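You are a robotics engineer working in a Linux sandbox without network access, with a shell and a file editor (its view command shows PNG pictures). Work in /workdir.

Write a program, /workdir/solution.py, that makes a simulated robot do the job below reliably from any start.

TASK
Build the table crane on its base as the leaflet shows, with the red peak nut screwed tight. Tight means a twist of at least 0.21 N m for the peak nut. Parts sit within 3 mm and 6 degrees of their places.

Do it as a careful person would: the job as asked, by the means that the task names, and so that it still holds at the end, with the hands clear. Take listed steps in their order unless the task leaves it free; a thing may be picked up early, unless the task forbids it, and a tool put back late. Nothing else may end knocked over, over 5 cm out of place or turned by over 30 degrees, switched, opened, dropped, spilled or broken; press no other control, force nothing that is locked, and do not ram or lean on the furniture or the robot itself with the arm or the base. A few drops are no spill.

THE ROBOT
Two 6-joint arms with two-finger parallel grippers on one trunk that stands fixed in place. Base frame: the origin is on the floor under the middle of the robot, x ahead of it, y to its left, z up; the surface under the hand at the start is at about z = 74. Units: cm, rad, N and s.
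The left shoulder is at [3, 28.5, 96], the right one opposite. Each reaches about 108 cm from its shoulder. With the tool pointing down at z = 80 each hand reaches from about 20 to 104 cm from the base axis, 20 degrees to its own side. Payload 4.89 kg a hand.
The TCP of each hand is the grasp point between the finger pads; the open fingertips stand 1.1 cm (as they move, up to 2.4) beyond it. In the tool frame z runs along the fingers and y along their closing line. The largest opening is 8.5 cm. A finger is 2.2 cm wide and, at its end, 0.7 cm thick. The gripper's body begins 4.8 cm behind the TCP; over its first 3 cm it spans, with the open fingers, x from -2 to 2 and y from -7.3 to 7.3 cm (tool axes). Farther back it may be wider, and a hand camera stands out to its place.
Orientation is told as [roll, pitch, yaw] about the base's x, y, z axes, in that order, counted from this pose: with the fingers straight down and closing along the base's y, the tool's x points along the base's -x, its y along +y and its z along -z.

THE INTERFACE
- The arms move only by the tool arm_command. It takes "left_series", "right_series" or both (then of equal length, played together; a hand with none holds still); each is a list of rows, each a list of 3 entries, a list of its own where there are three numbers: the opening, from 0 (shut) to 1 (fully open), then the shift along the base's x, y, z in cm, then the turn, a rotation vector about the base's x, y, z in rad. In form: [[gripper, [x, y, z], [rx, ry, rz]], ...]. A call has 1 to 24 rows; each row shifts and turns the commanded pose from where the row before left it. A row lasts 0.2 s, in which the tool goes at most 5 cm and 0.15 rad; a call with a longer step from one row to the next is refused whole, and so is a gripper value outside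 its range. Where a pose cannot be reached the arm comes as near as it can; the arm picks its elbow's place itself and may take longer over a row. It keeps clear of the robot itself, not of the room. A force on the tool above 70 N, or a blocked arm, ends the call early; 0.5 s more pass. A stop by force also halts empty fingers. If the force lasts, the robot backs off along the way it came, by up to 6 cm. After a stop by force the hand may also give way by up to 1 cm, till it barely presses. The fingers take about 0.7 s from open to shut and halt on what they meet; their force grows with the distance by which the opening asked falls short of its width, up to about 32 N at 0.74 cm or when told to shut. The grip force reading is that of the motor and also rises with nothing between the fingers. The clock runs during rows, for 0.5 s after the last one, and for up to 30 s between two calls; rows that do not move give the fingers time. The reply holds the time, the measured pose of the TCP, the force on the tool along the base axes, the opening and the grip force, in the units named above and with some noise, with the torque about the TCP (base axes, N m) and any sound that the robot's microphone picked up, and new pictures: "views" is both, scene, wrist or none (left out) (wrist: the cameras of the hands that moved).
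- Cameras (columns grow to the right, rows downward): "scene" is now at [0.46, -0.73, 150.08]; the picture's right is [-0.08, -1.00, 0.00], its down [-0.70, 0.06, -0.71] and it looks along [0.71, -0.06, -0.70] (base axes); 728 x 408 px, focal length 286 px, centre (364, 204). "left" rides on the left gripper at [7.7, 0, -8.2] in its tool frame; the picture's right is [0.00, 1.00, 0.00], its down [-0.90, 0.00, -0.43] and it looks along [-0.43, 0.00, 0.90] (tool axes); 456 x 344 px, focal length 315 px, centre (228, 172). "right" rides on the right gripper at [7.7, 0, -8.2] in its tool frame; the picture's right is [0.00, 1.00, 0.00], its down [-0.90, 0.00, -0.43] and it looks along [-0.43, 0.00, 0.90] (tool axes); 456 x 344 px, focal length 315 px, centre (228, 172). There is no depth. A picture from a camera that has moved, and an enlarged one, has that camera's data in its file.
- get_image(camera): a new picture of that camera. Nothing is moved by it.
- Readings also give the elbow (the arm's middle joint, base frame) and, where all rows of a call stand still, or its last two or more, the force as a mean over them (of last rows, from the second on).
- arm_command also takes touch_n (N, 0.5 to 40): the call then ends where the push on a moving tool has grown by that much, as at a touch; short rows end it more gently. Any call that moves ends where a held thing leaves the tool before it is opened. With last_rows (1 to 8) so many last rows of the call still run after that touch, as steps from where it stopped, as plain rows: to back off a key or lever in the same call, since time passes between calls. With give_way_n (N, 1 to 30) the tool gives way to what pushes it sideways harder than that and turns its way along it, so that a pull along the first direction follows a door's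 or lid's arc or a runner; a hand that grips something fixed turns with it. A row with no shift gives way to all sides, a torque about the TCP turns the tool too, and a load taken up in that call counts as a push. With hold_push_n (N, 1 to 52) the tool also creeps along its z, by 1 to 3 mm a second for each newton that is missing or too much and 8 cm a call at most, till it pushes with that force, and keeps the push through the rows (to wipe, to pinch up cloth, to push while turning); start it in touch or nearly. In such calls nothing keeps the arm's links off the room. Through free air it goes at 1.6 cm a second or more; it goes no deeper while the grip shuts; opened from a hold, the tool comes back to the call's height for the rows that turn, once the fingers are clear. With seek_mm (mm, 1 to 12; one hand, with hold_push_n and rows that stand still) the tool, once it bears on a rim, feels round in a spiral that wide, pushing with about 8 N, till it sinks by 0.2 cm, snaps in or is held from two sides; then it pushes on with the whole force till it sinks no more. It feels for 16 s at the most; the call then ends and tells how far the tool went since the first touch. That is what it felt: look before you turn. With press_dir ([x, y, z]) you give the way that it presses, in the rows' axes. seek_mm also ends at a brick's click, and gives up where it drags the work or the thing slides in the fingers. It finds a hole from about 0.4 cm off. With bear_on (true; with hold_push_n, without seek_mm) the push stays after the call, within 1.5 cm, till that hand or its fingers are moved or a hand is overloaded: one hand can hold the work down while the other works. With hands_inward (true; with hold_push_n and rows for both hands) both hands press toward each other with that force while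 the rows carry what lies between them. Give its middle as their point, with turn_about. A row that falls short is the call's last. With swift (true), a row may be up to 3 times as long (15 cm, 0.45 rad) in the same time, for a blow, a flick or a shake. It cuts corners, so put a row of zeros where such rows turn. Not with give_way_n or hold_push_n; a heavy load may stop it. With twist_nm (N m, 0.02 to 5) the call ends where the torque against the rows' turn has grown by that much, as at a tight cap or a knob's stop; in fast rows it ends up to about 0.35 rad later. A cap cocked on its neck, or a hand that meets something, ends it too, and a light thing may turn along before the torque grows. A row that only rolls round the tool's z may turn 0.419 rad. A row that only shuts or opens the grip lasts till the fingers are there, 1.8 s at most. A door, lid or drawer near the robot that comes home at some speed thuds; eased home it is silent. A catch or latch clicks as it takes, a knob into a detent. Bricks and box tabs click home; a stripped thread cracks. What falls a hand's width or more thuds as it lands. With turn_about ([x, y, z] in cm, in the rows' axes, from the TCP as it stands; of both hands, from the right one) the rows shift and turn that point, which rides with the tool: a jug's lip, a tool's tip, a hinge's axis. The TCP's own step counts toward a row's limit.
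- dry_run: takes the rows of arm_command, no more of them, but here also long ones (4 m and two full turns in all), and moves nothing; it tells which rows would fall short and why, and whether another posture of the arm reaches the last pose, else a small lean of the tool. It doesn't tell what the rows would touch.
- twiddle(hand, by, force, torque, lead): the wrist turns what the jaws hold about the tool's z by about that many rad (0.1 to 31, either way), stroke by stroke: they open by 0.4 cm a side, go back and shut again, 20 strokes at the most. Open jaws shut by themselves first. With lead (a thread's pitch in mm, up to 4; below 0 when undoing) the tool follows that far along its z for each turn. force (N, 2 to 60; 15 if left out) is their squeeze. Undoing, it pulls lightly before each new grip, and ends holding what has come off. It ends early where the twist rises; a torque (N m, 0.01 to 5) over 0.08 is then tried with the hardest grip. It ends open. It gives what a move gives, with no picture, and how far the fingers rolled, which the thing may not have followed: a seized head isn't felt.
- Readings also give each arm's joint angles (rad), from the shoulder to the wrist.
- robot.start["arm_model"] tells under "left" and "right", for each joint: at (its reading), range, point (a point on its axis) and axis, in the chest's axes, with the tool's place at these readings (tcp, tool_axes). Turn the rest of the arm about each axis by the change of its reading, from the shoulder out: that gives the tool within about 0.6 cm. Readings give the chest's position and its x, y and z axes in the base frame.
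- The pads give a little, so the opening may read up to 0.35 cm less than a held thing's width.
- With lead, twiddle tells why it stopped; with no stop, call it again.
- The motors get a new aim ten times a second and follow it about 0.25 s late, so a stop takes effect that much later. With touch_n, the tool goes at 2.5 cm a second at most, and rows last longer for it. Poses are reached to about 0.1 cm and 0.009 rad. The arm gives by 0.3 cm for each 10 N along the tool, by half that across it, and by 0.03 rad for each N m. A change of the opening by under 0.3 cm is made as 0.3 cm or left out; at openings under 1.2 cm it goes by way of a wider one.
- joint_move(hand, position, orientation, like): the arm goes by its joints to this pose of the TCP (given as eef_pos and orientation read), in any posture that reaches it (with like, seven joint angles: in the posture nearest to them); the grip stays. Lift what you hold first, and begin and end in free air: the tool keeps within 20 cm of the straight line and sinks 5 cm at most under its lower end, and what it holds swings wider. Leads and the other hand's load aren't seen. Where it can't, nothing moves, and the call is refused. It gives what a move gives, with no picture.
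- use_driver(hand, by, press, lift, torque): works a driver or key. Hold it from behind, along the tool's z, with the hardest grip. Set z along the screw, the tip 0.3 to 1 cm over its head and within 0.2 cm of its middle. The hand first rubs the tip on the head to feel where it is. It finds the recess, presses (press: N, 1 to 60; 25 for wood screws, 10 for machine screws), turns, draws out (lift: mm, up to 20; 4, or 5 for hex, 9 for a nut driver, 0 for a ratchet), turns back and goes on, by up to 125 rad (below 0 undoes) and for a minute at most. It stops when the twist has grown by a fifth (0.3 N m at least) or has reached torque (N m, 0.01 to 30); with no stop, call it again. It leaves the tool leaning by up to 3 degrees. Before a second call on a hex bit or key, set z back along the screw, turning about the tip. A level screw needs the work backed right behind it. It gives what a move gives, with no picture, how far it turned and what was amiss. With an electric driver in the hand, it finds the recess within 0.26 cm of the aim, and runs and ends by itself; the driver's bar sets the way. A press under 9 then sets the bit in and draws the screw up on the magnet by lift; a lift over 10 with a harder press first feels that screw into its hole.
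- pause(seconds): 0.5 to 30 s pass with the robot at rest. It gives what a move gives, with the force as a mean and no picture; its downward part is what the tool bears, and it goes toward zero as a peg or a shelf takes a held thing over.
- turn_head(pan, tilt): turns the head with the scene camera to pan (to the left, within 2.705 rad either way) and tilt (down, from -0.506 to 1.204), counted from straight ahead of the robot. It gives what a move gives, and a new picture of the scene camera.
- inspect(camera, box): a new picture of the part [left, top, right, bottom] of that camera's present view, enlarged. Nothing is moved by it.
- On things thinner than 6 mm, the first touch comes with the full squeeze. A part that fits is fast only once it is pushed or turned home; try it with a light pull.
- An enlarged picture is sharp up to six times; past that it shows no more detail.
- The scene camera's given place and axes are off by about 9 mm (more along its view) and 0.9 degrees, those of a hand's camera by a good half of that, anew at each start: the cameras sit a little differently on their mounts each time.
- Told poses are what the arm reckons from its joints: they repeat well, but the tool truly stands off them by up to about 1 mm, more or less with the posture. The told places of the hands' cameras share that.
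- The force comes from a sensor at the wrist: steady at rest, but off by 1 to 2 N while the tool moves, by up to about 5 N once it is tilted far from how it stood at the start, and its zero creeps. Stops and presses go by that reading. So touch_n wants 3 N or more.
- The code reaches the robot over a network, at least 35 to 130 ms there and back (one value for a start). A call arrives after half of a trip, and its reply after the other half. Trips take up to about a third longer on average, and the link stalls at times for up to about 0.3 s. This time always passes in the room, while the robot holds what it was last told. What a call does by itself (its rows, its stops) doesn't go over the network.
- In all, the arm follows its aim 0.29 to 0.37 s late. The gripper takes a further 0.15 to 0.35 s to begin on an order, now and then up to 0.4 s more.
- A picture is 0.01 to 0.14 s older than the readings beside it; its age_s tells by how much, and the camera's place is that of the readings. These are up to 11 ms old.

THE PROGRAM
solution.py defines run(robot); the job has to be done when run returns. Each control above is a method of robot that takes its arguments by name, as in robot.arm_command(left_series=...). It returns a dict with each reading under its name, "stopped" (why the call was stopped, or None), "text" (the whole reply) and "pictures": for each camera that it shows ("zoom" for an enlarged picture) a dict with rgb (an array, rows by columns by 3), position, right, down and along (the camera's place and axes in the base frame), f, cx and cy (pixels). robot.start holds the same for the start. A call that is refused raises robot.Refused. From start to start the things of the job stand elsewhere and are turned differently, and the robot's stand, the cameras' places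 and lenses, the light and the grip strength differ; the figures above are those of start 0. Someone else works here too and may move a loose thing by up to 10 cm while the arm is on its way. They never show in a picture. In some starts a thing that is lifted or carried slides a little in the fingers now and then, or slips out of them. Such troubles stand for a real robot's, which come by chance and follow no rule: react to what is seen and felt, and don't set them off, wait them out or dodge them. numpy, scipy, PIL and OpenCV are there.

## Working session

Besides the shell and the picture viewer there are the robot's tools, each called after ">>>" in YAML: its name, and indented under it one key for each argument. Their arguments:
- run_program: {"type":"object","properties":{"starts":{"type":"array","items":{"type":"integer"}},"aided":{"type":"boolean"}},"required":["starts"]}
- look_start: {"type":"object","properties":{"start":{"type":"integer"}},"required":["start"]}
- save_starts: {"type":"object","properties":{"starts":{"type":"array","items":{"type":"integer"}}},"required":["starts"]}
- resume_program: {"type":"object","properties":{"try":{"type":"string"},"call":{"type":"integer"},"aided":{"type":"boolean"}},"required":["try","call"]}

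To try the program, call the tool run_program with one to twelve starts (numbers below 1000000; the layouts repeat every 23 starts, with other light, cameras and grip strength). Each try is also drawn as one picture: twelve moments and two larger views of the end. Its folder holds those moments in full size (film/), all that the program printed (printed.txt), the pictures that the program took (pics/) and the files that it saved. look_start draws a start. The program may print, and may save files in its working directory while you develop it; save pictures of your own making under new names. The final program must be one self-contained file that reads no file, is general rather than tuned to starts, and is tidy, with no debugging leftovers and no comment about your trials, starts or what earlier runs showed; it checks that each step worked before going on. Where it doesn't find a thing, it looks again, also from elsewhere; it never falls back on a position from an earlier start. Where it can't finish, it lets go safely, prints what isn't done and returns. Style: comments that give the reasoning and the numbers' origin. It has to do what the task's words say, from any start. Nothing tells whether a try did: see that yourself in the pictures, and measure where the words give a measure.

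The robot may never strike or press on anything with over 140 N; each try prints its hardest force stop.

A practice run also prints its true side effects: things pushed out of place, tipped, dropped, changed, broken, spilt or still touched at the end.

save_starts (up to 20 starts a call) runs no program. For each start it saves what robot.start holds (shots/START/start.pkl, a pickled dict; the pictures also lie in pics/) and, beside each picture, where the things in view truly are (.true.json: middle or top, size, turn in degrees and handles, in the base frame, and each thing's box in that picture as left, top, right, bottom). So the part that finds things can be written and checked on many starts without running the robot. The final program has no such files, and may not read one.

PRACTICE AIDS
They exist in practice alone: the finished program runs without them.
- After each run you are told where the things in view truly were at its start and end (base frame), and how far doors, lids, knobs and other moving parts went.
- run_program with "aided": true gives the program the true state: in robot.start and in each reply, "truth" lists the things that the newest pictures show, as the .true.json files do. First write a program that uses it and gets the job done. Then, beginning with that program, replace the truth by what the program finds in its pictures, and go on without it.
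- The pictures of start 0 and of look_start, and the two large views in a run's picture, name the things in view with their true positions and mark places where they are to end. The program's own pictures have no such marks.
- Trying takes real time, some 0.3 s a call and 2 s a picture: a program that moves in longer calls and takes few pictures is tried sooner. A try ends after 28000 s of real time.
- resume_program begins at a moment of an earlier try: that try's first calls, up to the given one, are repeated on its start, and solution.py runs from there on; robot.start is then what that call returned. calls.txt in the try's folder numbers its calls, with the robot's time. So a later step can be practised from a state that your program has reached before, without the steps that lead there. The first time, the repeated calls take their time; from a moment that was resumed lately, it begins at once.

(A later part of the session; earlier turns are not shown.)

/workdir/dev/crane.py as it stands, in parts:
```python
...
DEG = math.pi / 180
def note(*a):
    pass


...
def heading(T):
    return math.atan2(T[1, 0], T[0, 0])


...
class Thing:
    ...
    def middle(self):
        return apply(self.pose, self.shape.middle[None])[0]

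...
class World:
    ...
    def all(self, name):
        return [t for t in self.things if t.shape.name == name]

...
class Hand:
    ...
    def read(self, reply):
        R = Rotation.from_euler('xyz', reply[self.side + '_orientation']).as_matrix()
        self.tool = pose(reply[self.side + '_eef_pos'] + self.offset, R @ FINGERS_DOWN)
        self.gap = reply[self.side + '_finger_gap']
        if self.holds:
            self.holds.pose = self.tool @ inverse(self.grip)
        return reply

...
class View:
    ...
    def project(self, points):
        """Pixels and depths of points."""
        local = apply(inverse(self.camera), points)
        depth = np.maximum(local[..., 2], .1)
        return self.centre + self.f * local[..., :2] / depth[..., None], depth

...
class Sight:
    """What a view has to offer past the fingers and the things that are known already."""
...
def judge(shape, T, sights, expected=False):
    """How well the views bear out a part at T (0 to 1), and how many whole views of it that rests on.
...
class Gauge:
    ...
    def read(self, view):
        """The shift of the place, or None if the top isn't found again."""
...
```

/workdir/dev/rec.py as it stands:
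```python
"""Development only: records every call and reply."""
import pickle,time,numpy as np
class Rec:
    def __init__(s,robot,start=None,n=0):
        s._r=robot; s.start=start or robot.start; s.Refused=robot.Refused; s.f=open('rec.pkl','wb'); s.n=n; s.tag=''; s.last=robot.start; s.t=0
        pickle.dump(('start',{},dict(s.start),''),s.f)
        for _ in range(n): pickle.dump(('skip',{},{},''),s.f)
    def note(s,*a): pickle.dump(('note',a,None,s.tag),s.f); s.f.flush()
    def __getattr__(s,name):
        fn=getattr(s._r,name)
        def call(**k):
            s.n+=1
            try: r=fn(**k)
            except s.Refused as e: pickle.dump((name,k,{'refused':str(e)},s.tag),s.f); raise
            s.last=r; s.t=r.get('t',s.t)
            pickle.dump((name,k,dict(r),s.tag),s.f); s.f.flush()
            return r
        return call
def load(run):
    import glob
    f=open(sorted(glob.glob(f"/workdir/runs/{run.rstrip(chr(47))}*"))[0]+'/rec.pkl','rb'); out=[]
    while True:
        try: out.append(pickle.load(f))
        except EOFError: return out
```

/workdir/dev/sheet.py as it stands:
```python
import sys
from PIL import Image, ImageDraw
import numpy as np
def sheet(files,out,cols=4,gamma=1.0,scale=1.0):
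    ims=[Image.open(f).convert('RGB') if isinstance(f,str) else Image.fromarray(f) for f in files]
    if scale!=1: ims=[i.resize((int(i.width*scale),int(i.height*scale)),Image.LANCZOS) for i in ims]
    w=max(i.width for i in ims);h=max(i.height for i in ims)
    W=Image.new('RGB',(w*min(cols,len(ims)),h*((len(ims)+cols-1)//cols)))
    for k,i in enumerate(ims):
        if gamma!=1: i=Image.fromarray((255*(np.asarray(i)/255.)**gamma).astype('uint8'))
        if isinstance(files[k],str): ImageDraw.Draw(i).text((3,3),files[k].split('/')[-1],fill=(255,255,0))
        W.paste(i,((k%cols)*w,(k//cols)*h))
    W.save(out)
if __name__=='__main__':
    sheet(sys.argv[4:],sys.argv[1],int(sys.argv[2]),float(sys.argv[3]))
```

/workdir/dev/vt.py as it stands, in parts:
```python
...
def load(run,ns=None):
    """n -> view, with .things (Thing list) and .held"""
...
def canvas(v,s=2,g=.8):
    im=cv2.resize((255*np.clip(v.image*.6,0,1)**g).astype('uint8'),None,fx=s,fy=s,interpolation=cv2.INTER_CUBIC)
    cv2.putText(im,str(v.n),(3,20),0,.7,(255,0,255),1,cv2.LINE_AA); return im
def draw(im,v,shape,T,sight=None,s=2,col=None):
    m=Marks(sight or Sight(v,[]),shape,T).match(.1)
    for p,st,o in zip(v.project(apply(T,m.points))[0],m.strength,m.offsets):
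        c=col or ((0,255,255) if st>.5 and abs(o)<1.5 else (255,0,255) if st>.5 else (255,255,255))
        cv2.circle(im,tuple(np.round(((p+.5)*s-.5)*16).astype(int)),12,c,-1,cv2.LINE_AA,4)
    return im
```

```bash
cd /workdir && cat > dev/twist.py <<'E'
"""Development only: believed and true twist of deck and jib over a run."""
from vt import *
import glob
def w(a): return (a+180)%360-180
for run in sys.argv[1:]:
    L=rec.load(run); n=0; print(run); prev=None; ty={}
    for name,k,r,tag in L[1:]:
        if name=='note': note=k; continue
        n+=1
        if name!='get_image': continue
        th={a:b for a,b,c in note[4]}
        for x in r.get('truth') or []: ty[x['name']]=x
        if not all(a in th for a in('base','deck','jib')) or th['deck'][2,3]<90 or th['jib'][2,3]<90: continue
        b=heading(th['base'])/DEG
        J,B,D=ty['crane jib'],ty['crane base'],ty['slewing deck']
        s='base %.2f (%d) jib %.2f deck %.2f | true jib %d deck %d'%(b,B['yaw'],w(heading(th['jib'])/DEG-b),w(heading(th['deck'])/DEG-b),w(J['yaw']-B['yaw']),w(D['yaw']-B['yaw']))
        if s!=prev: print(n,tag,note[1][0],s)
        prev=s
E
python dev/twist.py 026_start51 026_start52
```

```text
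026_start51
152 put_in l base -87.67 (-88) jib -0.17 deck -0.16 | true jib 0 deck 0
154 put_in l base -87.67 (-88) jib 0.87 deck 1.13 | true jib 1 deck 0
160 look_back l base -87.67 (-88) jib -0.13 deck -0.13 | true jib 0 deck 0
162 take l base -87.67 (-88) jib -0.12 deck -0.30 | true jib 0 deck 0
188 put_in l base -87.67 (-88) jib -0.07 deck -0.30 | true jib 0 deck 0
194 tighten l base -87.67 (-88) jib -0.08 deck -0.30 | true jib -4 deck -5
197 tighten l base -87.67 (-88) jib -0.08 deck -0.30 | true jib -5 deck -5
200 tighten l base -87.67 (-88) jib -0.08 deck -0.30 | true jib -4 deck -5
203 tighten l base -87.67 (-88) jib -0.08 deck -0.30 | true jib -5 deck -5
206 tighten l base -87.67 (-88) jib -0.08 deck -0.30 | true jib -3 deck -3
213 reach_nut l base -87.86 (-88) jib -2.87 deck -0.99 | true jib -3 deck -3
220 look_at l base -87.86 (-88) jib -0.28 deck 1.88 | true jib 0 deck -1
224 take l base -87.81 (-88) jib -0.22 deck -0.13 | true jib 0 deck -1
231 put_in l base -87.81 (-88) jib -0.49 deck -0.13 | true jib 0 deck -1
234 ease_in l base -87.81 (-88) jib -0.47 deck -0.13 | true jib 0 deck -1
244 take r base -87.81 (-88) jib -0.52 deck -0.13 | true jib 0 deck -1
250 put_in r base -87.81 (-88) jib -0.52 deck -0.54 | true jib 0 deck -1
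253 ease_in r base -87.81 (-88) jib -0.52 deck -0.76 | true jib 0 deck -1
255 ease_in r base -87.81 (-88) jib -0.52 deck -0.76 | true jib -1 deck -1
262 take r base -87.81 (-88) jib -0.52 deck -0.52 | true jib -1 deck -1
279 put_in r base -87.81 (-88) jib -0.44 deck -0.52 | true jib -1 deck -1
282 ease_in r base -87.81 (-88) jib -0.42 deck -0.52 | true jib -1 deck -1
295 take l base -87.81 (-88) jib -0.64 deck -0.52 | true jib -1 deck -1
302 put_in l base -87.81 (-88) jib -0.91 deck -0.52 | true jib -1 deck -1
305 ease_in l base -87.81 (-88) jib -0.94 deck -0.52 | true jib -1 deck -1
315 take l base -87.81 (-88) jib -0.93 deck -0.52 | true jib -1 deck -1
321 put_in l base -87.81 (-88) jib -0.60 deck -0.52 | true jib -1 deck -1
324 ease_in l base -87.81 (-88) jib -0.58 deck -0.52 | true jib -1 deck -1
333 look_at l base -87.81 (-88) jib -0.76 deck -0.52 | true jib -1 deck -1
026_start52
150 put_in r base -179.09 (-180) jib -0.72 deck -0.67 | true jib 0 deck 0
152 check_grip r base -179.09 (-180) jib -0.72 deck -0.90 | true jib 0 deck 0
154 put_in r base -179.09 (-180) jib -0.87 deck -0.90 | true jib 0 deck 0
160 look_back r base -179.09 (-180) jib -0.67 deck -0.67 | true jib 0 deck 0
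163 take l base -179.09 (-180) jib -0.56 deck -0.82 | true jib 0 deck 0
173 look_at l base -179.18 (-180) jib -0.19 deck -0.06 | true jib 0 deck 0
203 check_grip l base -179.18 (-180) jib -0.07 deck -0.06 | true jib 0 deck 0
211 tighten l base -179.18 (-180) jib -0.02 deck -0.06 | true jib -4 deck -4
214 tighten l base -179.18 (-180) jib -0.02 deck -0.06 | true jib -5 deck -5
217 tighten l base -179.18 (-180) jib -0.02 deck -0.06 | true jib -4 deck -4
220 tighten l base -179.18 (-180) jib -0.02 deck -0.06 | true jib -8 deck -5
223 tighten l base -179.18 (-180) jib -0.02 deck -0.06 | true jib -6 deck -3
230 reach_nut l base -179.23 (-180) jib -5.44 deck -3.17 | true jib -6 deck -3
237 look_at l base -179.23 (-180) jib -1.09 deck 2.27 | true jib -1 deck 2
241 reach_nut l base -179.29 (-180) jib -1.31 deck 1.99 | true jib -1 deck 2
248 look_at l base -179.29 (-180) jib 0.20 deck 3.30 | true jib 0 deck 4
252 take l base -179.13 (-180) jib -0.19 deck 3.16 | true jib 0 deck 4
263 ease_in l base -179.13 (-180) jib -0.08 deck 3.16 | true jib 0 deck 4
265 ease_in l base -179.13 (-180) jib -0.08 deck 3.16 | true jib 0 deck 3
273 take r base -179.13 (-180) jib -0.10 deck 3.16 | true jib 0 deck 3
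279 put_in r base -179.13 (-180) jib -0.10 deck 2.64 | true jib 0 deck 3
282 ease_in r base -179.13 (-180) jib -0.10 deck 2.70 | true jib 0 deck 3
284 ease_in r base -179.13 (-180) jib -0.10 deck 2.70 | true jib 0 deck 4
287 look_back r base -179.13 (-180) jib -0.10 deck 2.70 | true jib 0 deck 3
292 take r base -179.13 (-180) jib -0.10 deck 3.37 | true jib 0 deck 3
299 put_in r base -179.13 (-180) jib -0.54 deck 3.37 | true jib 0 deck 3
302 ease_in r base -179.13 (-180) jib -0.47 deck 3.37 | true jib 0 deck 3
314 take l base -179.13 (-180) jib -0.70 deck 3.37 | true jib 0 deck 3
320 put_in l base -179.13 (-180) jib -0.30 deck 3.37 | true jib 0 deck 3
323 ease_in l base -179.13 (-180) jib -0.35 deck 3.37 | true jib 0 deck 3
332 take l base -179.13 (-180) jib -0.51 deck 3.37 | true jib 0 deck 3
338 put_in l base -179.13 (-180) jib -0.80 deck 3.37 | true jib 0 deck 3
340 check_grip l base -179.13 (-180) jib -0.82 deck 3.37 | true jib 0 deck 3
363 put_in l base -179.13 (-180) jib -0.76 deck 3.37 | true jib 0 deck 3
365 check_grip l base -179.13 (-180) jib -0.77 deck 3.37 | true jib 0 deck 3
377 look_at l base -179.13 (-180) jib -0.63 deck 3.37 | true jib 0 deck 3
381 reach_nut l base -179.14 (-180) jib -0.90 deck 3.79 | true jib 0 deck 3
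388 look_at l base -179.14 (-180) jib 0.20 deck 4.69 | true jib 1 deck 4
```

```bash
cd /workdir && cat > dev/nutyaw.py <<'E'
"""Development only: true turn of the nut against the jib after tightening, and torques read."""
from vt import *
import glob
def w(a): return (a+180)%360-180
for d in sorted(sum((glob.glob('/workdir/runs/%s*'%a) for a in sys.argv[1:]),[])):
    run=d.split('/')[-1]+'/'; L=rec.load(run); n=0; out=[]; on=False
    for name,k,r,tag in L[1:]:
        if name=='note': continue
        n+=1
        if name=='twiddle' and 'torque' in (r.get('stopped') or ''): on=True; out=['|']
        if on and name=='arm_command' and k.get('twist_nm'):
            side='left' if 'left_series' in k else 'right'
            out.append('[turn %.1f tq %.2f %s]'%(sum(x[2][2] for x in k[side+'_series'])/DEG,r[side+'_torque'][2],r['stopped']))
        if on and name=='get_image':
            ty={x['name']:x for x in r.get('truth') or []}
            if 'peak nut' in ty and 'crane jib' in ty:
                a='%d'%w(ty['peak nut']['yaw']-ty['crane jib']['yaw'])
                if a!=out[-1]: out.append(a)
    print(run,*out)
E
python dev/nutyaw.py 020 022 026; python - <<'E'
import sys; sys.path.insert(0,'/workdir/dev')
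import rec
for name,k,r,tag in rec.load('026_start52/'):
    if name=='twiddle': t=r['text']
print(t[:900])
E
```

```text
020_start12/ | -29 [turn 4.6 tq 0.01 None] -29 -28 -29 -28 -29 -28 -29 -28
020_start14/ | 155 [turn 5.3 tq 0.00 None] 155 154 155
020_start15/ | 178 [turn 2.1 tq 0.00 None] 178
020_start16/ | -55 [turn 4.1 tq -0.03 None] -55
020_start7/ | -61 [turn 3.5 tq -0.01 None] -61
020_start9/ | 110 [turn 3.7 tq 0.00 None] 110 109 110 109 110 [turn -1.7 tq 0.02 None] 109
022_start17/ | 155 [turn 4.7 tq 0.00 None] 156 155 156
022_start23/ | 172 [turn 4.8 tq 0.02 None] 172 171
022_start26/ | 160 [turn 6.5 tq 0.00 None] 160 161 160 161 160 161
022_start27/ | -67 [turn 5.1 tq -0.02 None] -67
022_start33/ | 61 [turn 4.2 tq -0.02 None] 60 61 60 [turn 0.9 tq -0.02 None] 61
022_start41/ | 19 [turn 4.3 tq -0.01 None] 19 18 19 18 19
022_start42/ | -47 [turn 3.3 tq 0.03 None] -47
026_start46/ | 139 [turn 4.9 tq 0.03 None] 139
026_start48/ | -8 [turn 5.2 tq -0.03 None] -9 -8
026_start49/ | 84 [turn 5.5 tq 0.01 None] 84 [turn 0.9 tq 0.00 None] 83 84
026_start50/ | -56 [turn 4.5 tq 0.00 None] -56
026_start51/ | 129 [turn 2.9 tq 0.01 None] 128 129
026_start52/ | 110 [turn 5.4 tq -0.01 None] 110 [turn 1.3 tq 0.01 None] 110 [turn 0.9 tq 0.00 None] 109
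026_start53/ | -65 [turn 2.7 tq 0.01 None] -65
t: 630.0
left_eef_pos: [73.23, 3.9, 98.66]
left_orientation: [0.003, 0.0, -0.723]
left_wrist_force: [-0.1, -0.5, -0.1]
left_mean force: [-0.12, -0.53, -0.31]
left_torque: [0.08, -0.02, -0.01]
left_finger_gap: 4.03
left_grip_force: 0.1
left_joint angles: [0.342, 0.698, 0.0, 1.016, 1.716, 1.574, -0.38]
left_elbow: [31.51, 32.21, 128.49]
right_eef_pos: [42.05, -48.04, 108.05]
right_orientation: [-0.004, 0.002, -0.545]
right_wrist_force: [0.7, -0.2, -0.6]
right_mean force: [0.68, -0.22, -0.84]
right_torque: [0.01, 0.11, 0.0]
right_finger_gap: 3.8
right_grip_force: 0.0
right_joint angles: [-0.538, -0.36, 0.0, 2.021, 1.66, 1.574, 0.007]
right_elbow: [-6.49, -33.69, 135.8]
chest position: [-0.03, -0.0, 96.0]
chest axes: [[1.0, 0.0, 0.0], [0.0, 1.0, 0.0], [0.0, 0.0, 1.0]]
head pan, tilt: [0.091, 0.778]
fingers rolled: 2.112
strokes: 4
stopped: the twist at the wrist rose to the torque asked for
```

```bash
cd /workdir && grep -n "def square_up" -A22 src/j_build.py; cat dev/ed.py; cat dev/mocks.sh
```

```text
380:    def square_up(self):
381-        """Checks the crane and turns the jib back in line with the base.  Tightening twists the tower by the play of its joints."""
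382-        world, (base, jib) = self.world, (self.world.crane[0], self.world.crane[JIB])
383-        for last in (False, False, True):
384-            self.watcher.audit()
385-            twist = heading(inverse(base.pose) @ jib.pose)
386-            note('twist', twist / DEG, (inverse(base.pose) @ jib.pose)[:3, 3], turn_vector((inverse(base.pose) @ jib.pose)[:3, :3]) / DEG)
387-            # 0.6 degrees are 2 mm at the jib's tip.
388-            if abs(twist) < .6 * DEG or last:
389-                return
390-            hand = self.reach_nut()
391-            hand.set_gap(0)
392-            # The twist limit is far under what would undo the nut.
393-            hand.straight(turned_about(hand.tool, jib.pose[:3, 3], turn(-twist * UP)), 8, twist_nm=.1)
394-            self.let_go(hand)
395-            hand.straight(shifted(hand.tool, LIFT * UP))
396-            deck = world.crane[JIB - 1]
397-            world.shift(deck, turned_about(deck.pose, jib.pose[:3, 3], turn(-twist * UP)))
398-
399-    def withdraw(self):
400-        """Sets down what is in the fingers, at worst where the hand is, and takes the hands away from the table."""
401-        hand = self.watcher.active
402-        for last in (False, False, True):
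def sub(p,*pairs):
    p='/workdir/src/'+p; s=open(p).read()
    for a,b in pairs:
        assert s.count(a)==1,(p,a,s.count(a)); s=s.replace(a,b)
    open(p,'w').write(s)
def between(p,a,b,new):
    p='/workdir/src/'+p; s=open(p).read()
    i=s.index(a); j=s.index(b,i) if b else len(s)
    open(p,'w').write(s[:i]+new+s[j:])
#!/bin/bash
# mocks.sh DROP MOVE lay:seed ...
d=$1; m=$2; shift 2
printf '%s\n' "$@" | xargs -P 2 -I{} bash -c 'a={}; timeout 900 python /workdir/dev/mock.py ${a%:*} ${a#*:} '$d' '$m' > /tmp/mock_${a/:/_}.txt 2>&1'
for a in "$@"; do echo "== $a"; cat /tmp/mock_${a/:/_}.txt | cut -c1-150; done
```

```bash
cd /workdir && python dev/digest.py 026 2>&1 | cut -c1-220 | head -70
```

```text
== 026_start46
        35    75  137 found winch 0.67 [63.05 19.64 75.30] 0.61 True
slab    51   125  216 refit slab 0.45 [0.13 0.01]
jib    147   332  545 refit jib 0.61 [0.14 0.00]
jib    159   359  594 seated jib 0.87 0.58 [0.01 0.07 0.05] [-0.68 2.20 0.22]
winch  224   644 1125 refit winch 0.45 [0.12 0.01]
hook   276   751 1326 gauge 0.78 0.56 [-0.01 0.08 -0.01]
counte 287   774 1366 built jib 0.84 0.36 [-0.28 0.33 0.08] [0.94 1.92 0.39]
counte 305   804 1427 in hand counterweight 0.45 [-0.01 -0.01 -0.05] [0.02 0.00 -0.02] 2.81
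counte 307   807 1432 in hand counterweight 0.54 [-0.02 -0.00 -0.05] [0.06 -0.05 -0.06] 2.81
counte 312   815 1451 gauge 0.59 0.66 [0.06 -0.01 -0.26]
counte 316   821 1469 in hand counterweight 0.49 [0.00 0.03 0.00] [0.01 -0.01 -0.01] 2.81
counte 318   824 1475 in hand counterweight 0.57 [-0.01 0.04 0.02] [0.04 -0.10 -0.06] 2.81
counte 321   829 1482 above [0.03 0.01 1.49]
counte 323   832 1492 gauge 0.60 0.62 [0.16 -0.04 -0.36]
counte 327   838 1509 in hand counterweight 0.51 [0.00 0.02 0.01] [0.03 -0.02 -0.03] 2.81
counte 330   842 1515 above [0.01 -0.08 1.49]
counte 332   845 1524 gauge 0.68 0.54 [0.01 0.00 -0.00]
counte 343   860 1559 !! The crane is built and its nut is tight.
== 026_start48
mast    94   217  388 refit mast 0.00 [0.11 0.04]
mast    94   217  388 refit mast -0.03 [0.38 0.02]
mast    94   217  388 refit mast -0.06 [0.11 0.04]
mast    94   217  388 !! Step 5: the mast is no longer where it was.
mast    98   223  399 guess mast 0.88 [60.87 -30.65 76.94] 0.50 True
mast    98   223  399 tracked mast 0.88 [60.87 -30.65 76.94] 0.50 True
mast   111   254  448 seated mast 0.95 1.00 [-0.03 -0.16 -0.00] [-1.42 0.26 0.07]
mast   130   291  512 in hand mast 0.91 [-0.01 -0.06 1.32] [-2.28 0.05 -0.06] 4.41
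mast   132   293  520 in hand mast 0.91 [-0.01 -0.05 1.31] [-2.37 -0.02 -0.12] 4.41
deck   141   311  549 refit deck 0.68 [0.07 0.01]
deck   144   319  557 !! Step 8: the deck has left the fingers.
deck   152   333  581 guess deck 0.61 [87.30 -19.91 76.27] 123.13 True
deck   159   356  617 tracked deck 0.75 [87.25 -19.94 76.27] 122.64 True
deck   159   356  618 move right deck False 0.31 145.54 25.00 pinch
deck   161   375  632 refit deck 0.68 [0.09 0.02]
deck   161   375  633 refit deck 0.65 [0.09 0.02]
deck   161   375  633 refit deck 0.62 [0.09 0.02]
deck   163   380  639 gap 4.45 4.75
deck   165   385  645 refit nut 0.34 [0.18 0.06]
deck   165   385  645 refit nut 0.44 [0.61 0.09]
deck   165   385  646 refit nut 0.70 [1.26 0.15]
deck   165   385  646 in hand deck 0.76 [0.17 0.01 0.07] [-0.13 -1.22 2.68] 4.45
deck   167   388  650 in hand deck 0.79 [0.10 -0.02 0.11] [-0.26 -0.71 3.62] 4.45
deck   172   397  661 refit deck 0.62 [0.08 0.02]
deck   172   397  661 refit deck 0.62 [0.17 0.01]
deck   172   397  661 refit deck 0.59 [0.13 0.01]
deck   177   409  674 !! Step 8: the deck has left the fingers.
deck   181   416  688 guess deck 0.84 [65.35 -17.43 76.47] 118.14 True
deck   181   416  688 tracked deck 0.84 [65.35 -17.43 76.47] 118.14 True
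deck   184   431  700 refit deck 0.59 [0.03 0.01]
deck   184   431  700 refit deck 0.56 [0.04 0.01]
deck   184   431  700 refit deck 0.52 [0.19 0.01]
deck   186   437  704 gap 5.24 5.36
deck   188   440  709 in hand deck 0.51 [0.20 0.00 0.18] [-0.03 0.02 0.06] 5.24
deck   190   443  713 in hand deck 0.51 [0.21 0.00 0.19] [-0.00 0.03 0.05] 5.24
deck   195   451  722 refit deck 0.28 [0.31 0.02]
deck   195   451  722 refit deck 0.63 [0.67 0.24]
deck   195   451  722 refit deck 0.57 [0.56 0.25]
deck   206   476  746 refit deck 0.61 [0.10 0.08]
deck   206   476  746 refit deck 0.61 [0.22 0.09]
deck   206   476  746 refit deck 0.57 [0.09 0.08]
nut    236   541  860 refit nut 0.48 [0.07 0.00]
nut    236   541  861 refit nut 0.68 [0.21 0.02]
nut    249   568  899 !! Step 10: the nut has left the fingers.
nut    257   581  915 guess nut 0.83 [72.23 -24.04 75.29] 101.10 True
nut    257   581  915 tracked nut 0.83 [72.23 -24.04 75.29] 101.10 True
nut    267   605  939 refit nut 0.39 [0.07 0.00]
nut    267   605  939 refit nut 0.82 [0.62 0.06]
cab    342   905 1680 refit cab 0.68 [0.14 0.01]
hook   365   947 1762 in hand hook 0.88 [0.24 -0.05 0.19] [-0.03 -0.10 0.04] 2.36
```

```bash
cd /workdir && awk '$1>=328 && $1<=372' runs/026_start52/notes.txt | cut -c1-170; grep -n "def find_in_hand" -A32 keep/solution_023.py; grep -n "def judge" -A40 keep/solution_023.py
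```

```text
330   814 1493 built jib 0.71 0.55 [0.01 0.05 0.03] [-0.24 0.11 -0.16]
330   814 1494 rival 0.82 0.80 1.27
330   814 1494 seated counterweight 0.82 1.43 [0.01 0.03 -0.01] [-0.03 -0.51 0.03]
330   814 1494 move left counterweight True 0.33 0.00 0.00 
332   818 1500 refit counterweight 0.84 [0.11 0.12]
333   822 1504 at pick None [0.03 0.03 0.01]
334   823 1506 gap 2.79 2.80
336   827 1512 built jib 0.78 0.38 [-0.01 -0.07 -0.01] [0.69 0.09 -0.29]
336   827 1513 in hand counterweight 0.62 [0.00 0.07 0.02] [0.05 -0.02 -0.06] 2.79
338   829 1516 built jib 0.73 0.66 [-0.00 0.00 -0.03] [0.16 0.21 -0.03]
338   829 1516 in hand counterweight 0.28 [0.00 0.02 -0.08] [0.07 -0.02 -0.05] 2.79
340   832 1521 in hand counterweight 0.48 [-0.02 0.01 -0.03] [0.03 -0.10 0.02] 2.79
340   832 1521 !! Step 15: it is not clear how the counterweight sits in the fingers.
342   835 1528 in hand counterweight 0.64 [-0.00 0.01 -0.01] [0.11 -0.01 -0.06] 2.79
343   839 1534 stop 4 (left hand): the force on the tool changed by  [0.70 -0.70 0.30]
343   839 1534 down [0.02 -0.05 -0.00]
346   842 1539 refit counterweight 0.83 [0.01 0.02]
354   856 1558 move left counterweight True 0.54 0.00 0.14 
356   862 1565 refit counterweight 0.85 [0.01 0.00]
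357   866 1568 at pick None [0.06 0.02 -0.01]
358   867 1570 gap 2.79 2.80
361   875 1583 built jib 0.87 0.29 [-0.02 0.01 0.02] [-0.50 0.50 0.06]
361   875 1583 in hand counterweight 0.74 [-0.02 0.03 -0.05] [-0.03 -0.03 0.01] 2.79
363   876 1586 built jib 0.84 0.51 [0.08 -0.00 0.01] [-0.37 -0.72 -0.01]
363   876 1586 in hand counterweight 0.65 [-0.00 -0.01 1.26] [0.01 0.01 -0.01] 2.79
365   879 1591 in hand counterweight 0.60 [-0.02 0.03 0.03] [0.09 -0.10 0.00] 2.79
366   881 1595 above [-0.02 0.07 1.46]
368   884 1602 gauge 0.61 0.66 [-0.04 -0.04 -0.02]
368   884 1602 ease 0.45 None [0.02 -0.05 0.50]
370   887 1608 gauge 0.61 0.63 [-0.04 -0.02 -0.01]
370   887 1608 ease 0.15 None [0.02 -0.04 0.16]
1580:def find_in_hand(shape, T, sights):
1581-    """The score and pose of a held part that was at T, from views with one tool pose.
1582-
1583-    They leave its distance in doubt by 0.15 cm, which is worse than the grip was known.  So the part is taken to have
1584-    stayed, or to have slid straight down, unless another pose scores clearly better.  Nothing makes it rise.
1585-    """
1586-    axes = sights[0].view.tool[:3, :3]
1587-    level = unit(np.cross(axes[:, 1], UP))
1588-    plumb = np.c_[level, axes[:, 1], np.cross(level, axes[:, 1])]
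1589-
1590-    def moved(P):
1591-        return Thing(shape, P).middle - Thing(shape, T).middle
1592-
1593-    found = [(.025 * down, fit(shape, shifted(T, -down * UP), sights, SLID, (.2, .12, .08), plumb)) for down in (0, .3, .6, .9)]
1594-    for down in (0, .3, .6):
1595-        P = fit(shape, shifted(T, -down * UP), sights, ASIDE, (.2, .12, .08), plumb)
1596-        found.append((.05 * abs(moved(P)[2]) + 4 * (moved(P) @ level) ** 2, P))
1597-    for start in [T] + slid_poses(shape, T, sights[0]):
1598-        P = fit(shape, start, sights, IN_HAND, (.25, .15, .08), axes)
1599-        found.append((.07 + .03 * apart(P, T)[0] + .15 * apart(P, T)[1], P))
1600-    scores = [judge(shape, P, sights, True)[0] for _, P in found]
1601-    k = np.argmax([score - handicap - .3 * max(moved(P)[2] - .1, 0) for score, (handicap, P) in zip(scores, found)])
1602-    return scores[k], found[k][1]
1603-
1604-
1605-def find_leaning(shape, T, sights):
1606-    """The best score and pose for a part that leans on the rim of its seat at T."""
1607-    starts = [shifted(T @ pose(R=turn(angle * axis)), .3 * UP) for angle in (-.4, -.2, .2, .4) for axis in np.eye(3)[:2]]
1608-    poses = [fit(shape, start, sights, LEANING / 3) for start in starts]
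1609-    return max(((judge(shape, P, sights, True)[0], P) for P in poses), key=first)
1610-
1611-
1612-class Gauge:
1530:def judge(shape, T, sights, expected=False):
1531-    """How well the views bear out a part at T (0 to 1), and how many whole views of it that rests on.
1532-
1533-    Its edges have to show, and its colour has to stand out from what is round it.  A part that is expected there,
1534-    in the hand or on the crane, often has its like behind it, so it only has to show its colour.
1535-    """
1536-    sums, edges, seen = {}, np.zeros(2), 0.
1537-    for sight in sights:
1538-        view = sight.view
1539-        marks = Marks(sight, shape, T).match(.1)
1540-        if marks.shown < .1:
1541-            continue
1542-        seen += marks.shown
1543-        edges += marks.lengths @ (marks.strength * ramp(np.abs(marks.offsets), 2, 1)), marks.lengths.sum()
1544-        outlines = [view.project(apply(T, corners))[0] for corners, _ in shape.pieces]
1545-        depth = view.project(apply(T, shape.middle[None]))[1][0]
1546-        band = max(2, round(.35 * view.f / max(depth, 5)))
1547-        low, high = np.clip([np.vstack(outlines).min(0) - band, np.vstack(outlines).max(0) + band + 2], 0, view.size).astype(int)
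1548-        pixels = np.dstack(np.meshgrid(np.arange(low[0], high[0]), np.arange(low[1], high[1])))
1549-        for colour, *areas in stencils(shape, [o - low for o in outlines], high - low, band):
1550-            likeness, shown = sight.evidence(colour, pixels, depth - .5)
1551-            if expected:
1552-                likeness, shown = sample(view.colours[colour], pixels) * areas[0], sample(sight.front, pixels) > depth - .5
1553-            sums[colour] = sums.get(colour, 0) + np.array([[likeness[a & shown].sum(), (a & shown).sum()] for a in areas])
1554-    contrasts = [np.subtract(*(s[:, 0] / (s[:, 1] + 1))) for s in sums.values() if s[0, 1] > 15]
1555-    if not contrasts:
1556-        return 0., 0.
1557-    return math.sqrt(max(np.mean(contrasts), 0) * edges[0] / (edges[1] + 1)), seen
1558-
1559-
1560-def slid_poses(shape, T, sight, count=5):
1561-    """Poses to which a held part may have slid from T, by a sweep over all that the pads allow: those with most edges in place."""
1562-    view, axes = sight.view, sight.view.tool[:3, :3]
1563-    du, dv = (cv2.Sobel(view.image, -1, k, 1 - k, scale=1 / 8) for k in (1, 0))
1564-    # For 8 directions: where an edge runs across that direction, widened to half a step of the sweep.
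1565-    maps = [ramp(np.linalg.norm(math.cos(a) * du + math.sin(a) * dv, axis=2), .02, .07) for a in np.arange(8) * math.pi / 8]
1566-    maps = np.vstack([cv2.GaussianBlur(cv2.dilate(m, np.ones((3, 3))), (0, 0), 1.5) for m in maps])
1567-    shifts = grid(np.arange(-1, 1.01, .1), (0,), np.arange(-.8, 1.51, .1))
1568-    pivot, found = apply(view.tool, [[0, 0, 1.5]])[0], []
1569-    for angle in np.arange(-42, 43, 3) * DEG:
1570-        turned = nudged(T, np.array([0, 0, 0, 0, angle, 0]), pivot, axes)
```

```bash
cd /workdir && cat x.sh; grep -h "in hand counterweight" runs/02[026]_start*/notes.txt | awk '{print $7}' | sort -n | awk '{a[NR]=$1} END{for(i=1;i<=20;i++) printf "%s ",a[i]; print "... n",NR,"median",a[int(NR/2)]}'; grep -n "^GOOD\|^ABSENT\|^SURE" keep/solution_023.py
```

```text
#!/bin/bash
# runs a scratch script from stdin with the dev helpers
cat > /workdir/dev/scratch_$$.py; cd /workdir/dev; python scratch_$$.py "$@"; rm scratch_$$.py
0.28 0.45 0.48 0.49 0.51 0.54 0.57 0.58 0.59 0.60 0.60 0.61 0.62 0.62 0.63 0.64 0.64 0.64 0.65 0.65 ... n 129 median 0.79
1493:GOOD = .5      # a true pose scores 0.6 to 0.95
1494:SURE = .78     # a wrong one doesn't score as much as this
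1495:ABSENT = .36   # an empty place scores less than this
```

```bash
cd /workdir && ./x.sh <<'E'
from vt import *
V=load('026_start52/',(336,338,340,342,361,363))
ims=[]
for n,v in V.items():
    s=Sight(v,[t for t in v.things if t is not v.held])
    im=draw(canvas(v),v,v.held.shape,v.held.pose,s)
    c=v.project(v.held.middle[None])[0][0]*2
    x,y=int(c[0]),int(c[1]); 
    raw=cv2.resize(v.rgb,None,fx=2,fy=2,interpolation=cv2.INTER_CUBIC)
    col=cv2.resize((255*v.colours['stone']).astype('uint8'),None,fx=2,fy=2)
    y0=min(max(y-130,0),im.shape[0]-260)
    ims.append(np.vstack([a[y0:y0+260,x-120:x+120] for a in (raw,im,np.dstack([col]*3))]))
    print(n,judge(v.held.shape,v.held.pose,[s],True))
cv2.imwrite('/workdir/pics/o.png',np.hstack(ims)[...,::-1])
E
```

```text
336 (0.6215537017869096, np.float64(0.4835969770802297))
338 (0.2617194171443435, np.float64(0.5178060100407217))
340 (0.5207913991565593, np.float64(0.5178060100407217))
342 (0.6276913404531901, np.float64(0.5178060100407217))
361 (0.6576887833361869, np.float64(0.7022087989793159))
363 (0.5021614034823577, np.float64(0.4086183264416048))
```

View /workdir/pics/o.png

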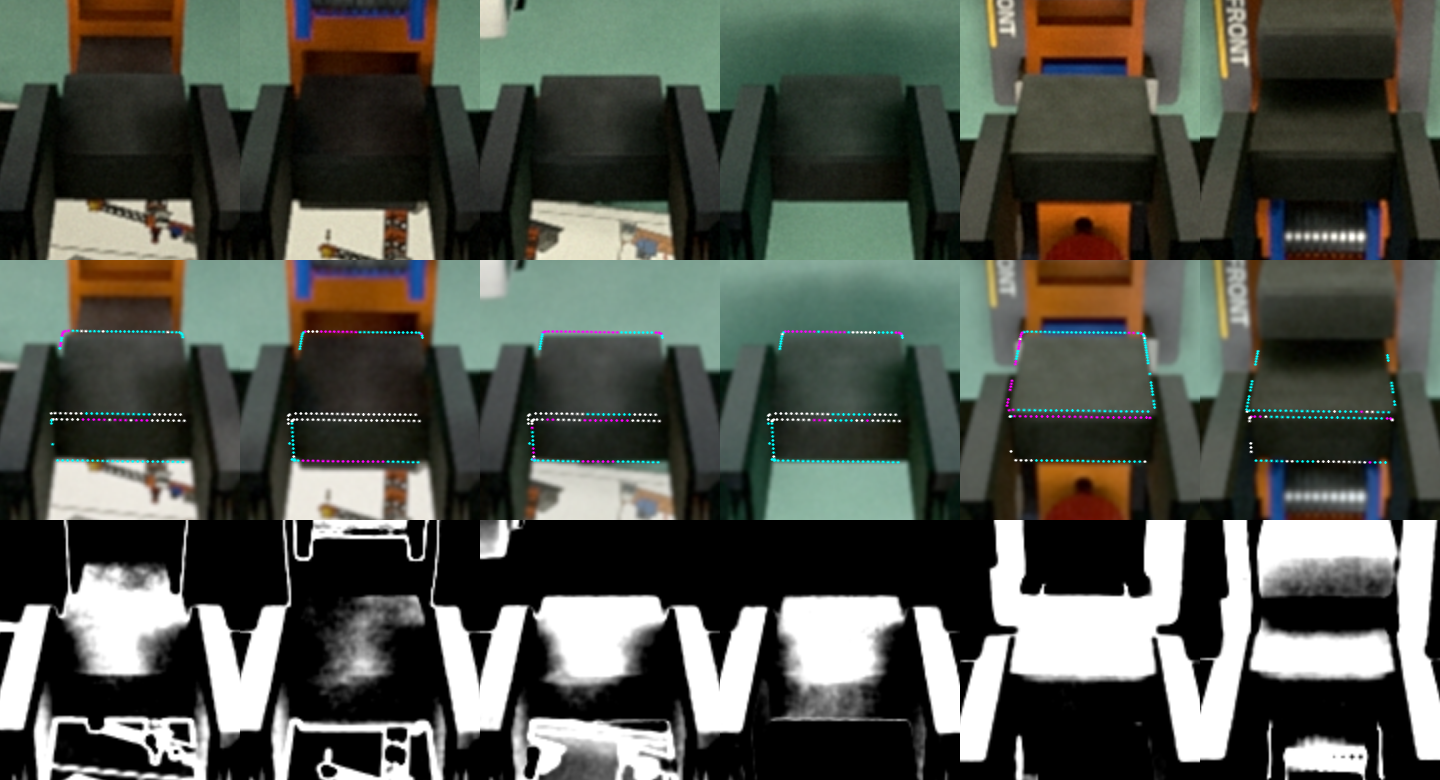

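```bash
cd /workdir && grep -n "def expose" -B32 -A48 src/g_view.py; grep -n "def stencils" -A22 src/g_view.py; ls dev/*.py | tr '\n' ' '
```

```text
24-    light, tint = image.mean(2), 2 * green - red - blue
25-    r, g, b = np.log(image + .06).transpose(2, 0, 1)
26-    # The table's tint is 0.36; grey sides pick up a third of that from it.
27-    grey = ramp(tint, .23, .15) * ramp(np.abs(r - b), .6, .35)
28-    window = ramp(b - r, .3, .5) * ramp(light, .4, .3) * ramp(b - g, .3, .15)
29-    return {'table': ramp(tint, .17, .25) * ramp(np.abs(r - b + .17), .35, .25),
30-            'orange': ramp(r - b, .4, .9) * ramp(r - g, .25, .45) * ramp(r - g, 1.15, .9),
31-            'red': ramp(r - g, .5, .9) * ramp(g - b, .55, .3),
32-            'yellow': ramp(g - b, .45, .9) * ramp(r - g, .5, .35),
33-            'blue': ramp(b - g, .15, .35) * ramp(b - r, .4, .8),
34-            'stone': grey * ramp(light, .12, .25) * ramp(light, 1.45, 1.25),
35-            'white': np.maximum(grey * (.8 * ramp(light, .25, .45) + .2 * ramp(light, 1.05, 1.2)), .8 * window),
36-            'paper': grey * ramp(light, .9, 1.1),
37-            'dark': grey * ramp(light, .1, .2) * ramp(light, .95, .75),
38-            'black': ramp(light, .45, .3) * ramp(np.abs(r - b), 1, .7)}
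39-
40-
41-def entry(planes, origin, rays):
42-    """How far along each ray a convex hull begins; inf for a miss."""
43-    rate = rays @ planes[:, :3].T + 1e-12
44-    at = -(planes[:, :3] @ origin + planes[:, 3]) / rate
45-    near, far = np.where(rate < 0, at, 0).max(-1), np.where(rate > 0, at, np.inf).min(-1)
46-    return np.where(near < far, near, np.inf)
47-
48-
49-class View:
50-    """What a hand's camera sees with the tool at a pose; a picture is added once the hand is there."""
51-
52-    def __init__(self, hand, tool, gap):
53-        self.hand, self.tool, self.gap = hand, tool, gap
54-        self.f, self.centre, self.size = hand.lens
55-
56:    def expose(self, rgb):
57-        image = cv2.GaussianBlur(rgb.astype(np.float32), (0, 0), .8)
58-        seen = table_colour(image)
59-        if seen is not None:
60-            self.hand.white = seen / TABLE_COLOUR
61-        self.image = image / self.hand.white
62-        self.colours = sort_colours(self.image)
63-        return self
64-
65-    @property
66-    def camera(self):
67-        return self.tool @ self.hand.mount
68-
69-    def project(self, points):
70-        """Pixels and depths of points."""
71-        local = apply(inverse(self.camera), points)
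72-        depth = np.maximum(local[..., 2], .1)
73-        return self.centre + self.f * local[..., :2] / depth[..., None], depth
74-
75-    def frames(self, point):
76-        return (np.abs(self.project(point[None])[0] - self.centre) < self.size / 2).all()
77-
78-    def rays(self, pixels):
79-        """Directions through pixels, each 1 cm of depth long."""
80-        return np.concatenate([(pixels - self.centre) / self.f, np.ones_like(pixels[..., :1])], -1) @ self.camera[:3, :3].T
81-
82-
83-class Sight:
84-    """What a view has to offer past the fingers and the things that are known already."""
85-
86-    def __init__(self, view, things):
87-        self.view = view
88-        # Drawn at half size: the depth of the nearest known surface, and the number of its colour.
89-        half = view.size // 2
90-        depth, paint = np.full(half[::-1], 999, np.float32), np.zeros(half[::-1], np.uint8)
91-        balls = np.vstack([pad_balls(view.gap), gripper_balls(view.gap) + [0, 0, 0, .25]])
92-        pixels, far = view.project(apply(view.tool, balls[:, :3]))
93-        for i in np.argsort(-far):
94-            if far[i] > 4:
95-                radius = int(view.f * balls[i, 3] / far[i] / 2 + 1)
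96-                cv2.circle(depth, tuple(int(x) for x in pixels[i] / 2), radius, far[i] - balls[i, 3], -1)
97-        for thing in things:
98-            eye = apply(inverse(thing.pose), view.camera[None, :3, 3])[0]
99-            for planes, corners, colour in thing.shape.hulls:
100-                pixels = view.project(apply(thing.pose, corners))[0] / 2
101-                (u0, v0), (u1, v1) = np.clip([pixels.min(0), pixels.max(0) + 2], 0, half).astype(int)
102-                if u1 > u0 and v1 > v0:
103-                    rays = view.rays(2 * np.dstack(np.meshgrid(np.arange(u0, u1), np.arange(v0, v1))) + .5)
104-                    found = entry(planes, eye, rays @ thing.pose[:3, :3])
dev/col0.py dev/crane.py dev/crane014.py dev/digest.py dev/ed.py dev/err.py dev/ex.py dev/final_err.py dev/fit0.py dev/g13.py dev/geo.py dev/harness.py dev/hb.py dev/hb2.py dev/hb3.py dev/leaf_probe.py dev/mock.py dev/models0.py dev/nutyaw.py dev/rb.py dev/rec.py dev/replay.py dev/sag1.py dev/sheet.py dev/show.py dev/smoke.py dev/snap.py dev/strip.py dev/stub.py dev/t1.py dev/t10.py dev/t11.py dev/t12.py dev/t2.py dev/t3.py dev/t4.py dev/t5.py dev/t6.py dev/t7.py dev/t8.py dev/t9.py dev/truth.py dev/tt.py dev/twist.py dev/vt.py dev/xlib.py 
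```

```bash
cd /workdir && head -60 dev/hb3.py; echo ------; head -50 dev/hb2.py; ls -t dev/hb*.py; grep -n "'black'\|'stone'" src/*.py | cut -c1-170
```

```text
"""Development only: all candidates of the in-hand search, for tuning handicaps."""
from hb2 import *
def job(k):
    out=[]
    for i,v in enumerate(views()):
        if i%2!=k: continue
        shape,T=v.held.shape,v.held.pose; sights=[Sight(v,[t for t in v.things if t is not v.held])]
        axes=v.tool[:3,:3]; level=unit(np.cross(axes[:,1],UP)); plumb=np.c_[level,axes[:,1],np.cross(level,axes[:,1])]
        C=[('slid',d,fit(shape,shifted(T,-d*UP),sights,SLID,(.2,.12,.08),plumb)) for d in (0,.3,.6,.9)]
        C+=[('side',d,fit(shape,shifted(T,-d*UP),sights,[.1,.1,.005,.005,.003,.005],(.2,.12,.08),plumb)) for d in (0,.3,.6)]
        C+=[('both',d,fit(shape,shifted(T,-d*UP),sights,[.02,.1,.05,.005,.003,.005],(.2,.12,.08),plumb)) for d in (0,.3,.6)]
        C+=[('free',0,fit(shape,s,sights,IN_HAND,(.25,.15,.08),axes)) for s in [T]+slid_poses(shape,T,sights[0])]
        rows=[]
        for kind,d,P in C:
            m=Thing(shape,P).middle-v.held.middle
            rows.append((kind,d,judge(shape,P,sights,True)[0],np.array([m@level,m@axes[:,1],m[2]]),apart(P,T),*errs(v,P)))
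        out.append((i,v.run,v.n,shape.name,errs(v,T),rows))
    return out
if __name__=='__main__':
    pickle.dump(sorted(sum(mp.Pool(2).map(job,(0,1)),[])),open('/tmp/hb3.pkl','wb'))
------
"""Development only: in-hand benchmark."""
from err import *
import multiprocessing as mp
def views():
    for run,n,tag,rgb,side,mount,lens,white,tool,gap,table,things,x in pickle.load(open('/tmp/hb.pkl','rb')):
        h=FH(); h.side,h.mount,h.lens,h.white=side,mount,lens,white
        v=View(h,tool,gap).expose(rgb); v.run,v.n,v.tag,v.rgb,v.x=run,n,tag,rgb,x
        v.things=[Thing(K[a],b) for a,b,c in things]; v.held=next(t for t,c in zip(v.things,things) if c[2]); yield v
def errs(v,T):
    y=v.tool[:3,1]; A=np.array([unit(np.cross(y,UP)),y,UP]); t=Thing(v.held.shape,T)
    l=lean(T)/DEG; tl=v.x['tilt']
    return A@(v.x['centre']-cen(t)),min(abs(l-tl),abs(180-l-tl))
def job(k):
    out=[]
    for i,v in enumerate(views()):
        if i%2!=k: continue
        s,T=find_in_hand(v.held.shape,v.held.pose,[Sight(v,[t for t in v.things if t is not v.held])])
        out.append((i,v.run,v.n,v.held.shape.name,s,*errs(v,v.held.pose),*errs(v,T),apart(T,v.held.pose)))
    return out
if __name__=='__main__':
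    R=sorted(sum(mp.Pool(2).map(job,(0,1)),[]))
    for i,run,n,name,s,e0,a0,e1,a1,ap in R:
        if max(length(e0),length(e1))>.2 or max(a0,a1)>2.5: print(i,run,n,name,'%.2f'%s,'prior',e0.round(2),'%.0f'%a0,'-> ',e1.round(2),'%.0f'%a1,' BAD'*int(length(e1)>.2 or a1>2.5))
    for name in K:
        E=np.array([r[7] for r in R if r[3]==name])
        if len(E): print(name,len(E),E.mean(0).round(2),E.std(0).round(2))
dev/hb3.py
dev/hb2.py
dev/hb.py
src/b_kit.py:156:    slab = Shape('slab', 2, 'stone').body(block(0, 1.6, 1.8, 4.5, .25))
src/b_kit.py:165:    deck = Shape('deck', 1, 'black').body(block(0, 1.3, 2.2, 2.2, .2)).body(lathe((1.3, 2.68), (1.7, 2.68)))
src/b_kit.py:211:    weight = Shape('counterweight', 2, 'stone', .1)
src/g_view.py:3:COLOURS = ['table', 'orange', 'red', 'yellow', 'blue', 'stone', 'white', 'paper', 'dark', 'black']
src/g_view.py:34:            'stone': grey * ramp(light, .12, .25) * ramp(light, 1.45, 1.25),
src/g_view.py:38:            'black': ramp(light, .45, .3) * ramp(np.abs(r - b), 1, .7)}
```

```bash
cd /workdir && cat dev/hb.py; ls -la /tmp/hb.pkl; sed -n 104,135p src/g_view.py; grep -n "judge(" src/*.py | grep True | cut -c1-160
```

```text
"""Development only: in-hand benchmark data."""
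from err import *
if __name__=='__main__':
    out=[]
    for run in sys.argv[1:]:
        V=load(run)
        for n,v in V.items():
            if v.held is not None and v.tag in('put_in','put_down','check_grip') and v.truth and true(v,v.held) and v.held.shape.name!='base':
                x=true(v,v.held); out.append((run,n,v.tag,v.rgb,v.hand.side,v.hand.mount,v.hand.lens,v.hand.white,v.tool,v.gap,v.table,[(t.shape.name,t.pose,t is v.held) for t in v.things],x))
        print(run,len(out),flush=True)
    pickle.dump(out,open('/tmp/hb.pkl','wb'))
-rw-r--r-- 1 agent agent 184032974 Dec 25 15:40 /tmp/hb.pkl
                    found = entry(planes, eye, rays @ thing.pose[:3, :3])
                    nearer = found < depth[v0:v1, u0:u1]
                    depth[v0:v1, u0:u1][nearer] = found[nearer]
                    paint[v0:v1, u0:u1][nearer] = COLOURS.index(colour) if colour in COLOURS else 0
        # Widened by 3 pixels, so that a known thing's own rim isn't taken for something else.
        depth, paint = (cv2.resize(a, tuple(view.size), interpolation=cv2.INTER_NEAREST) for a in (depth, paint))
        self.front = cv2.erode(depth, np.ones((7, 7), np.uint8))
        self.paint = np.where(paint > 0, paint, cv2.dilate(paint, np.ones((7, 7), np.uint8)))
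        self.maps = {}

    def evidence(self, colour, pixels, depth):
        """How much the pixels look like a new thing of this colour, and whether it could be seen there at that depth."""
        if colour not in self.maps:
            colours, own = self.view.colours, COLOURS.index(colour)
            explained = np.choose(self.paint, [np.float32(0)] + [colours[c] for c in COLOURS[1:]])
            self.maps[colour] = colours[colour] * (1 - explained), np.where((self.paint == own) & (own > 0), 0, self.front)
        likeness, front = self.maps[colour]
        return sample(likeness, pixels), sample(front, pixels, cv2.INTER_NEAREST) > depth


def sample(image, pixels, how=cv2.INTER_LINEAR):
    """Values of an image at rows x columns of pixel positions; 0 outside it."""
    pixels = np.clip(pixels, -9, 9999).astype(np.float32)
    return cv2.remap(image, pixels[..., 0], pixels[..., 1], how)


def fill(image, pixels, value):
    """Paints the convex outline of some points, to a sixteenth of a pixel."""
    cv2.fillConvexPoly(image, cv2.convexHull((16 * np.clip(pixels, -999, 1999)).astype(np.int32)), value, shift=4)


class Marks:
src/h_search.py:117:    scores = [judge(shape, P, sights, True)[0] for _, P in found]
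src/h_search.py:126:    return max(((judge(shape, P, sights, True)[0], P) for P in poses), key=first)
src/i_watch.py:241:            score, seen = judge(part.shape, T, sights, True)
src/i_watch.py:290:                found.append((judge(base.shape, base.pose, self.sights(views, base), True)[0], base.pose))
src/i_watch.py:365:                score, seen = judge(shape, T, sights, True)
src/i_watch.py:392:            score, T = max((judge(shape, T, sights, True)[0] - .05 - unlikely(T), T),
src/j_build.py:316:            score = judge(thing.shape, T, sights, True)[0]
src/j_build.py:321:            note('seated', thing.shape.name, score, judge(thing.shape, T, sights, True)[1], *delta(world.place, T))
```

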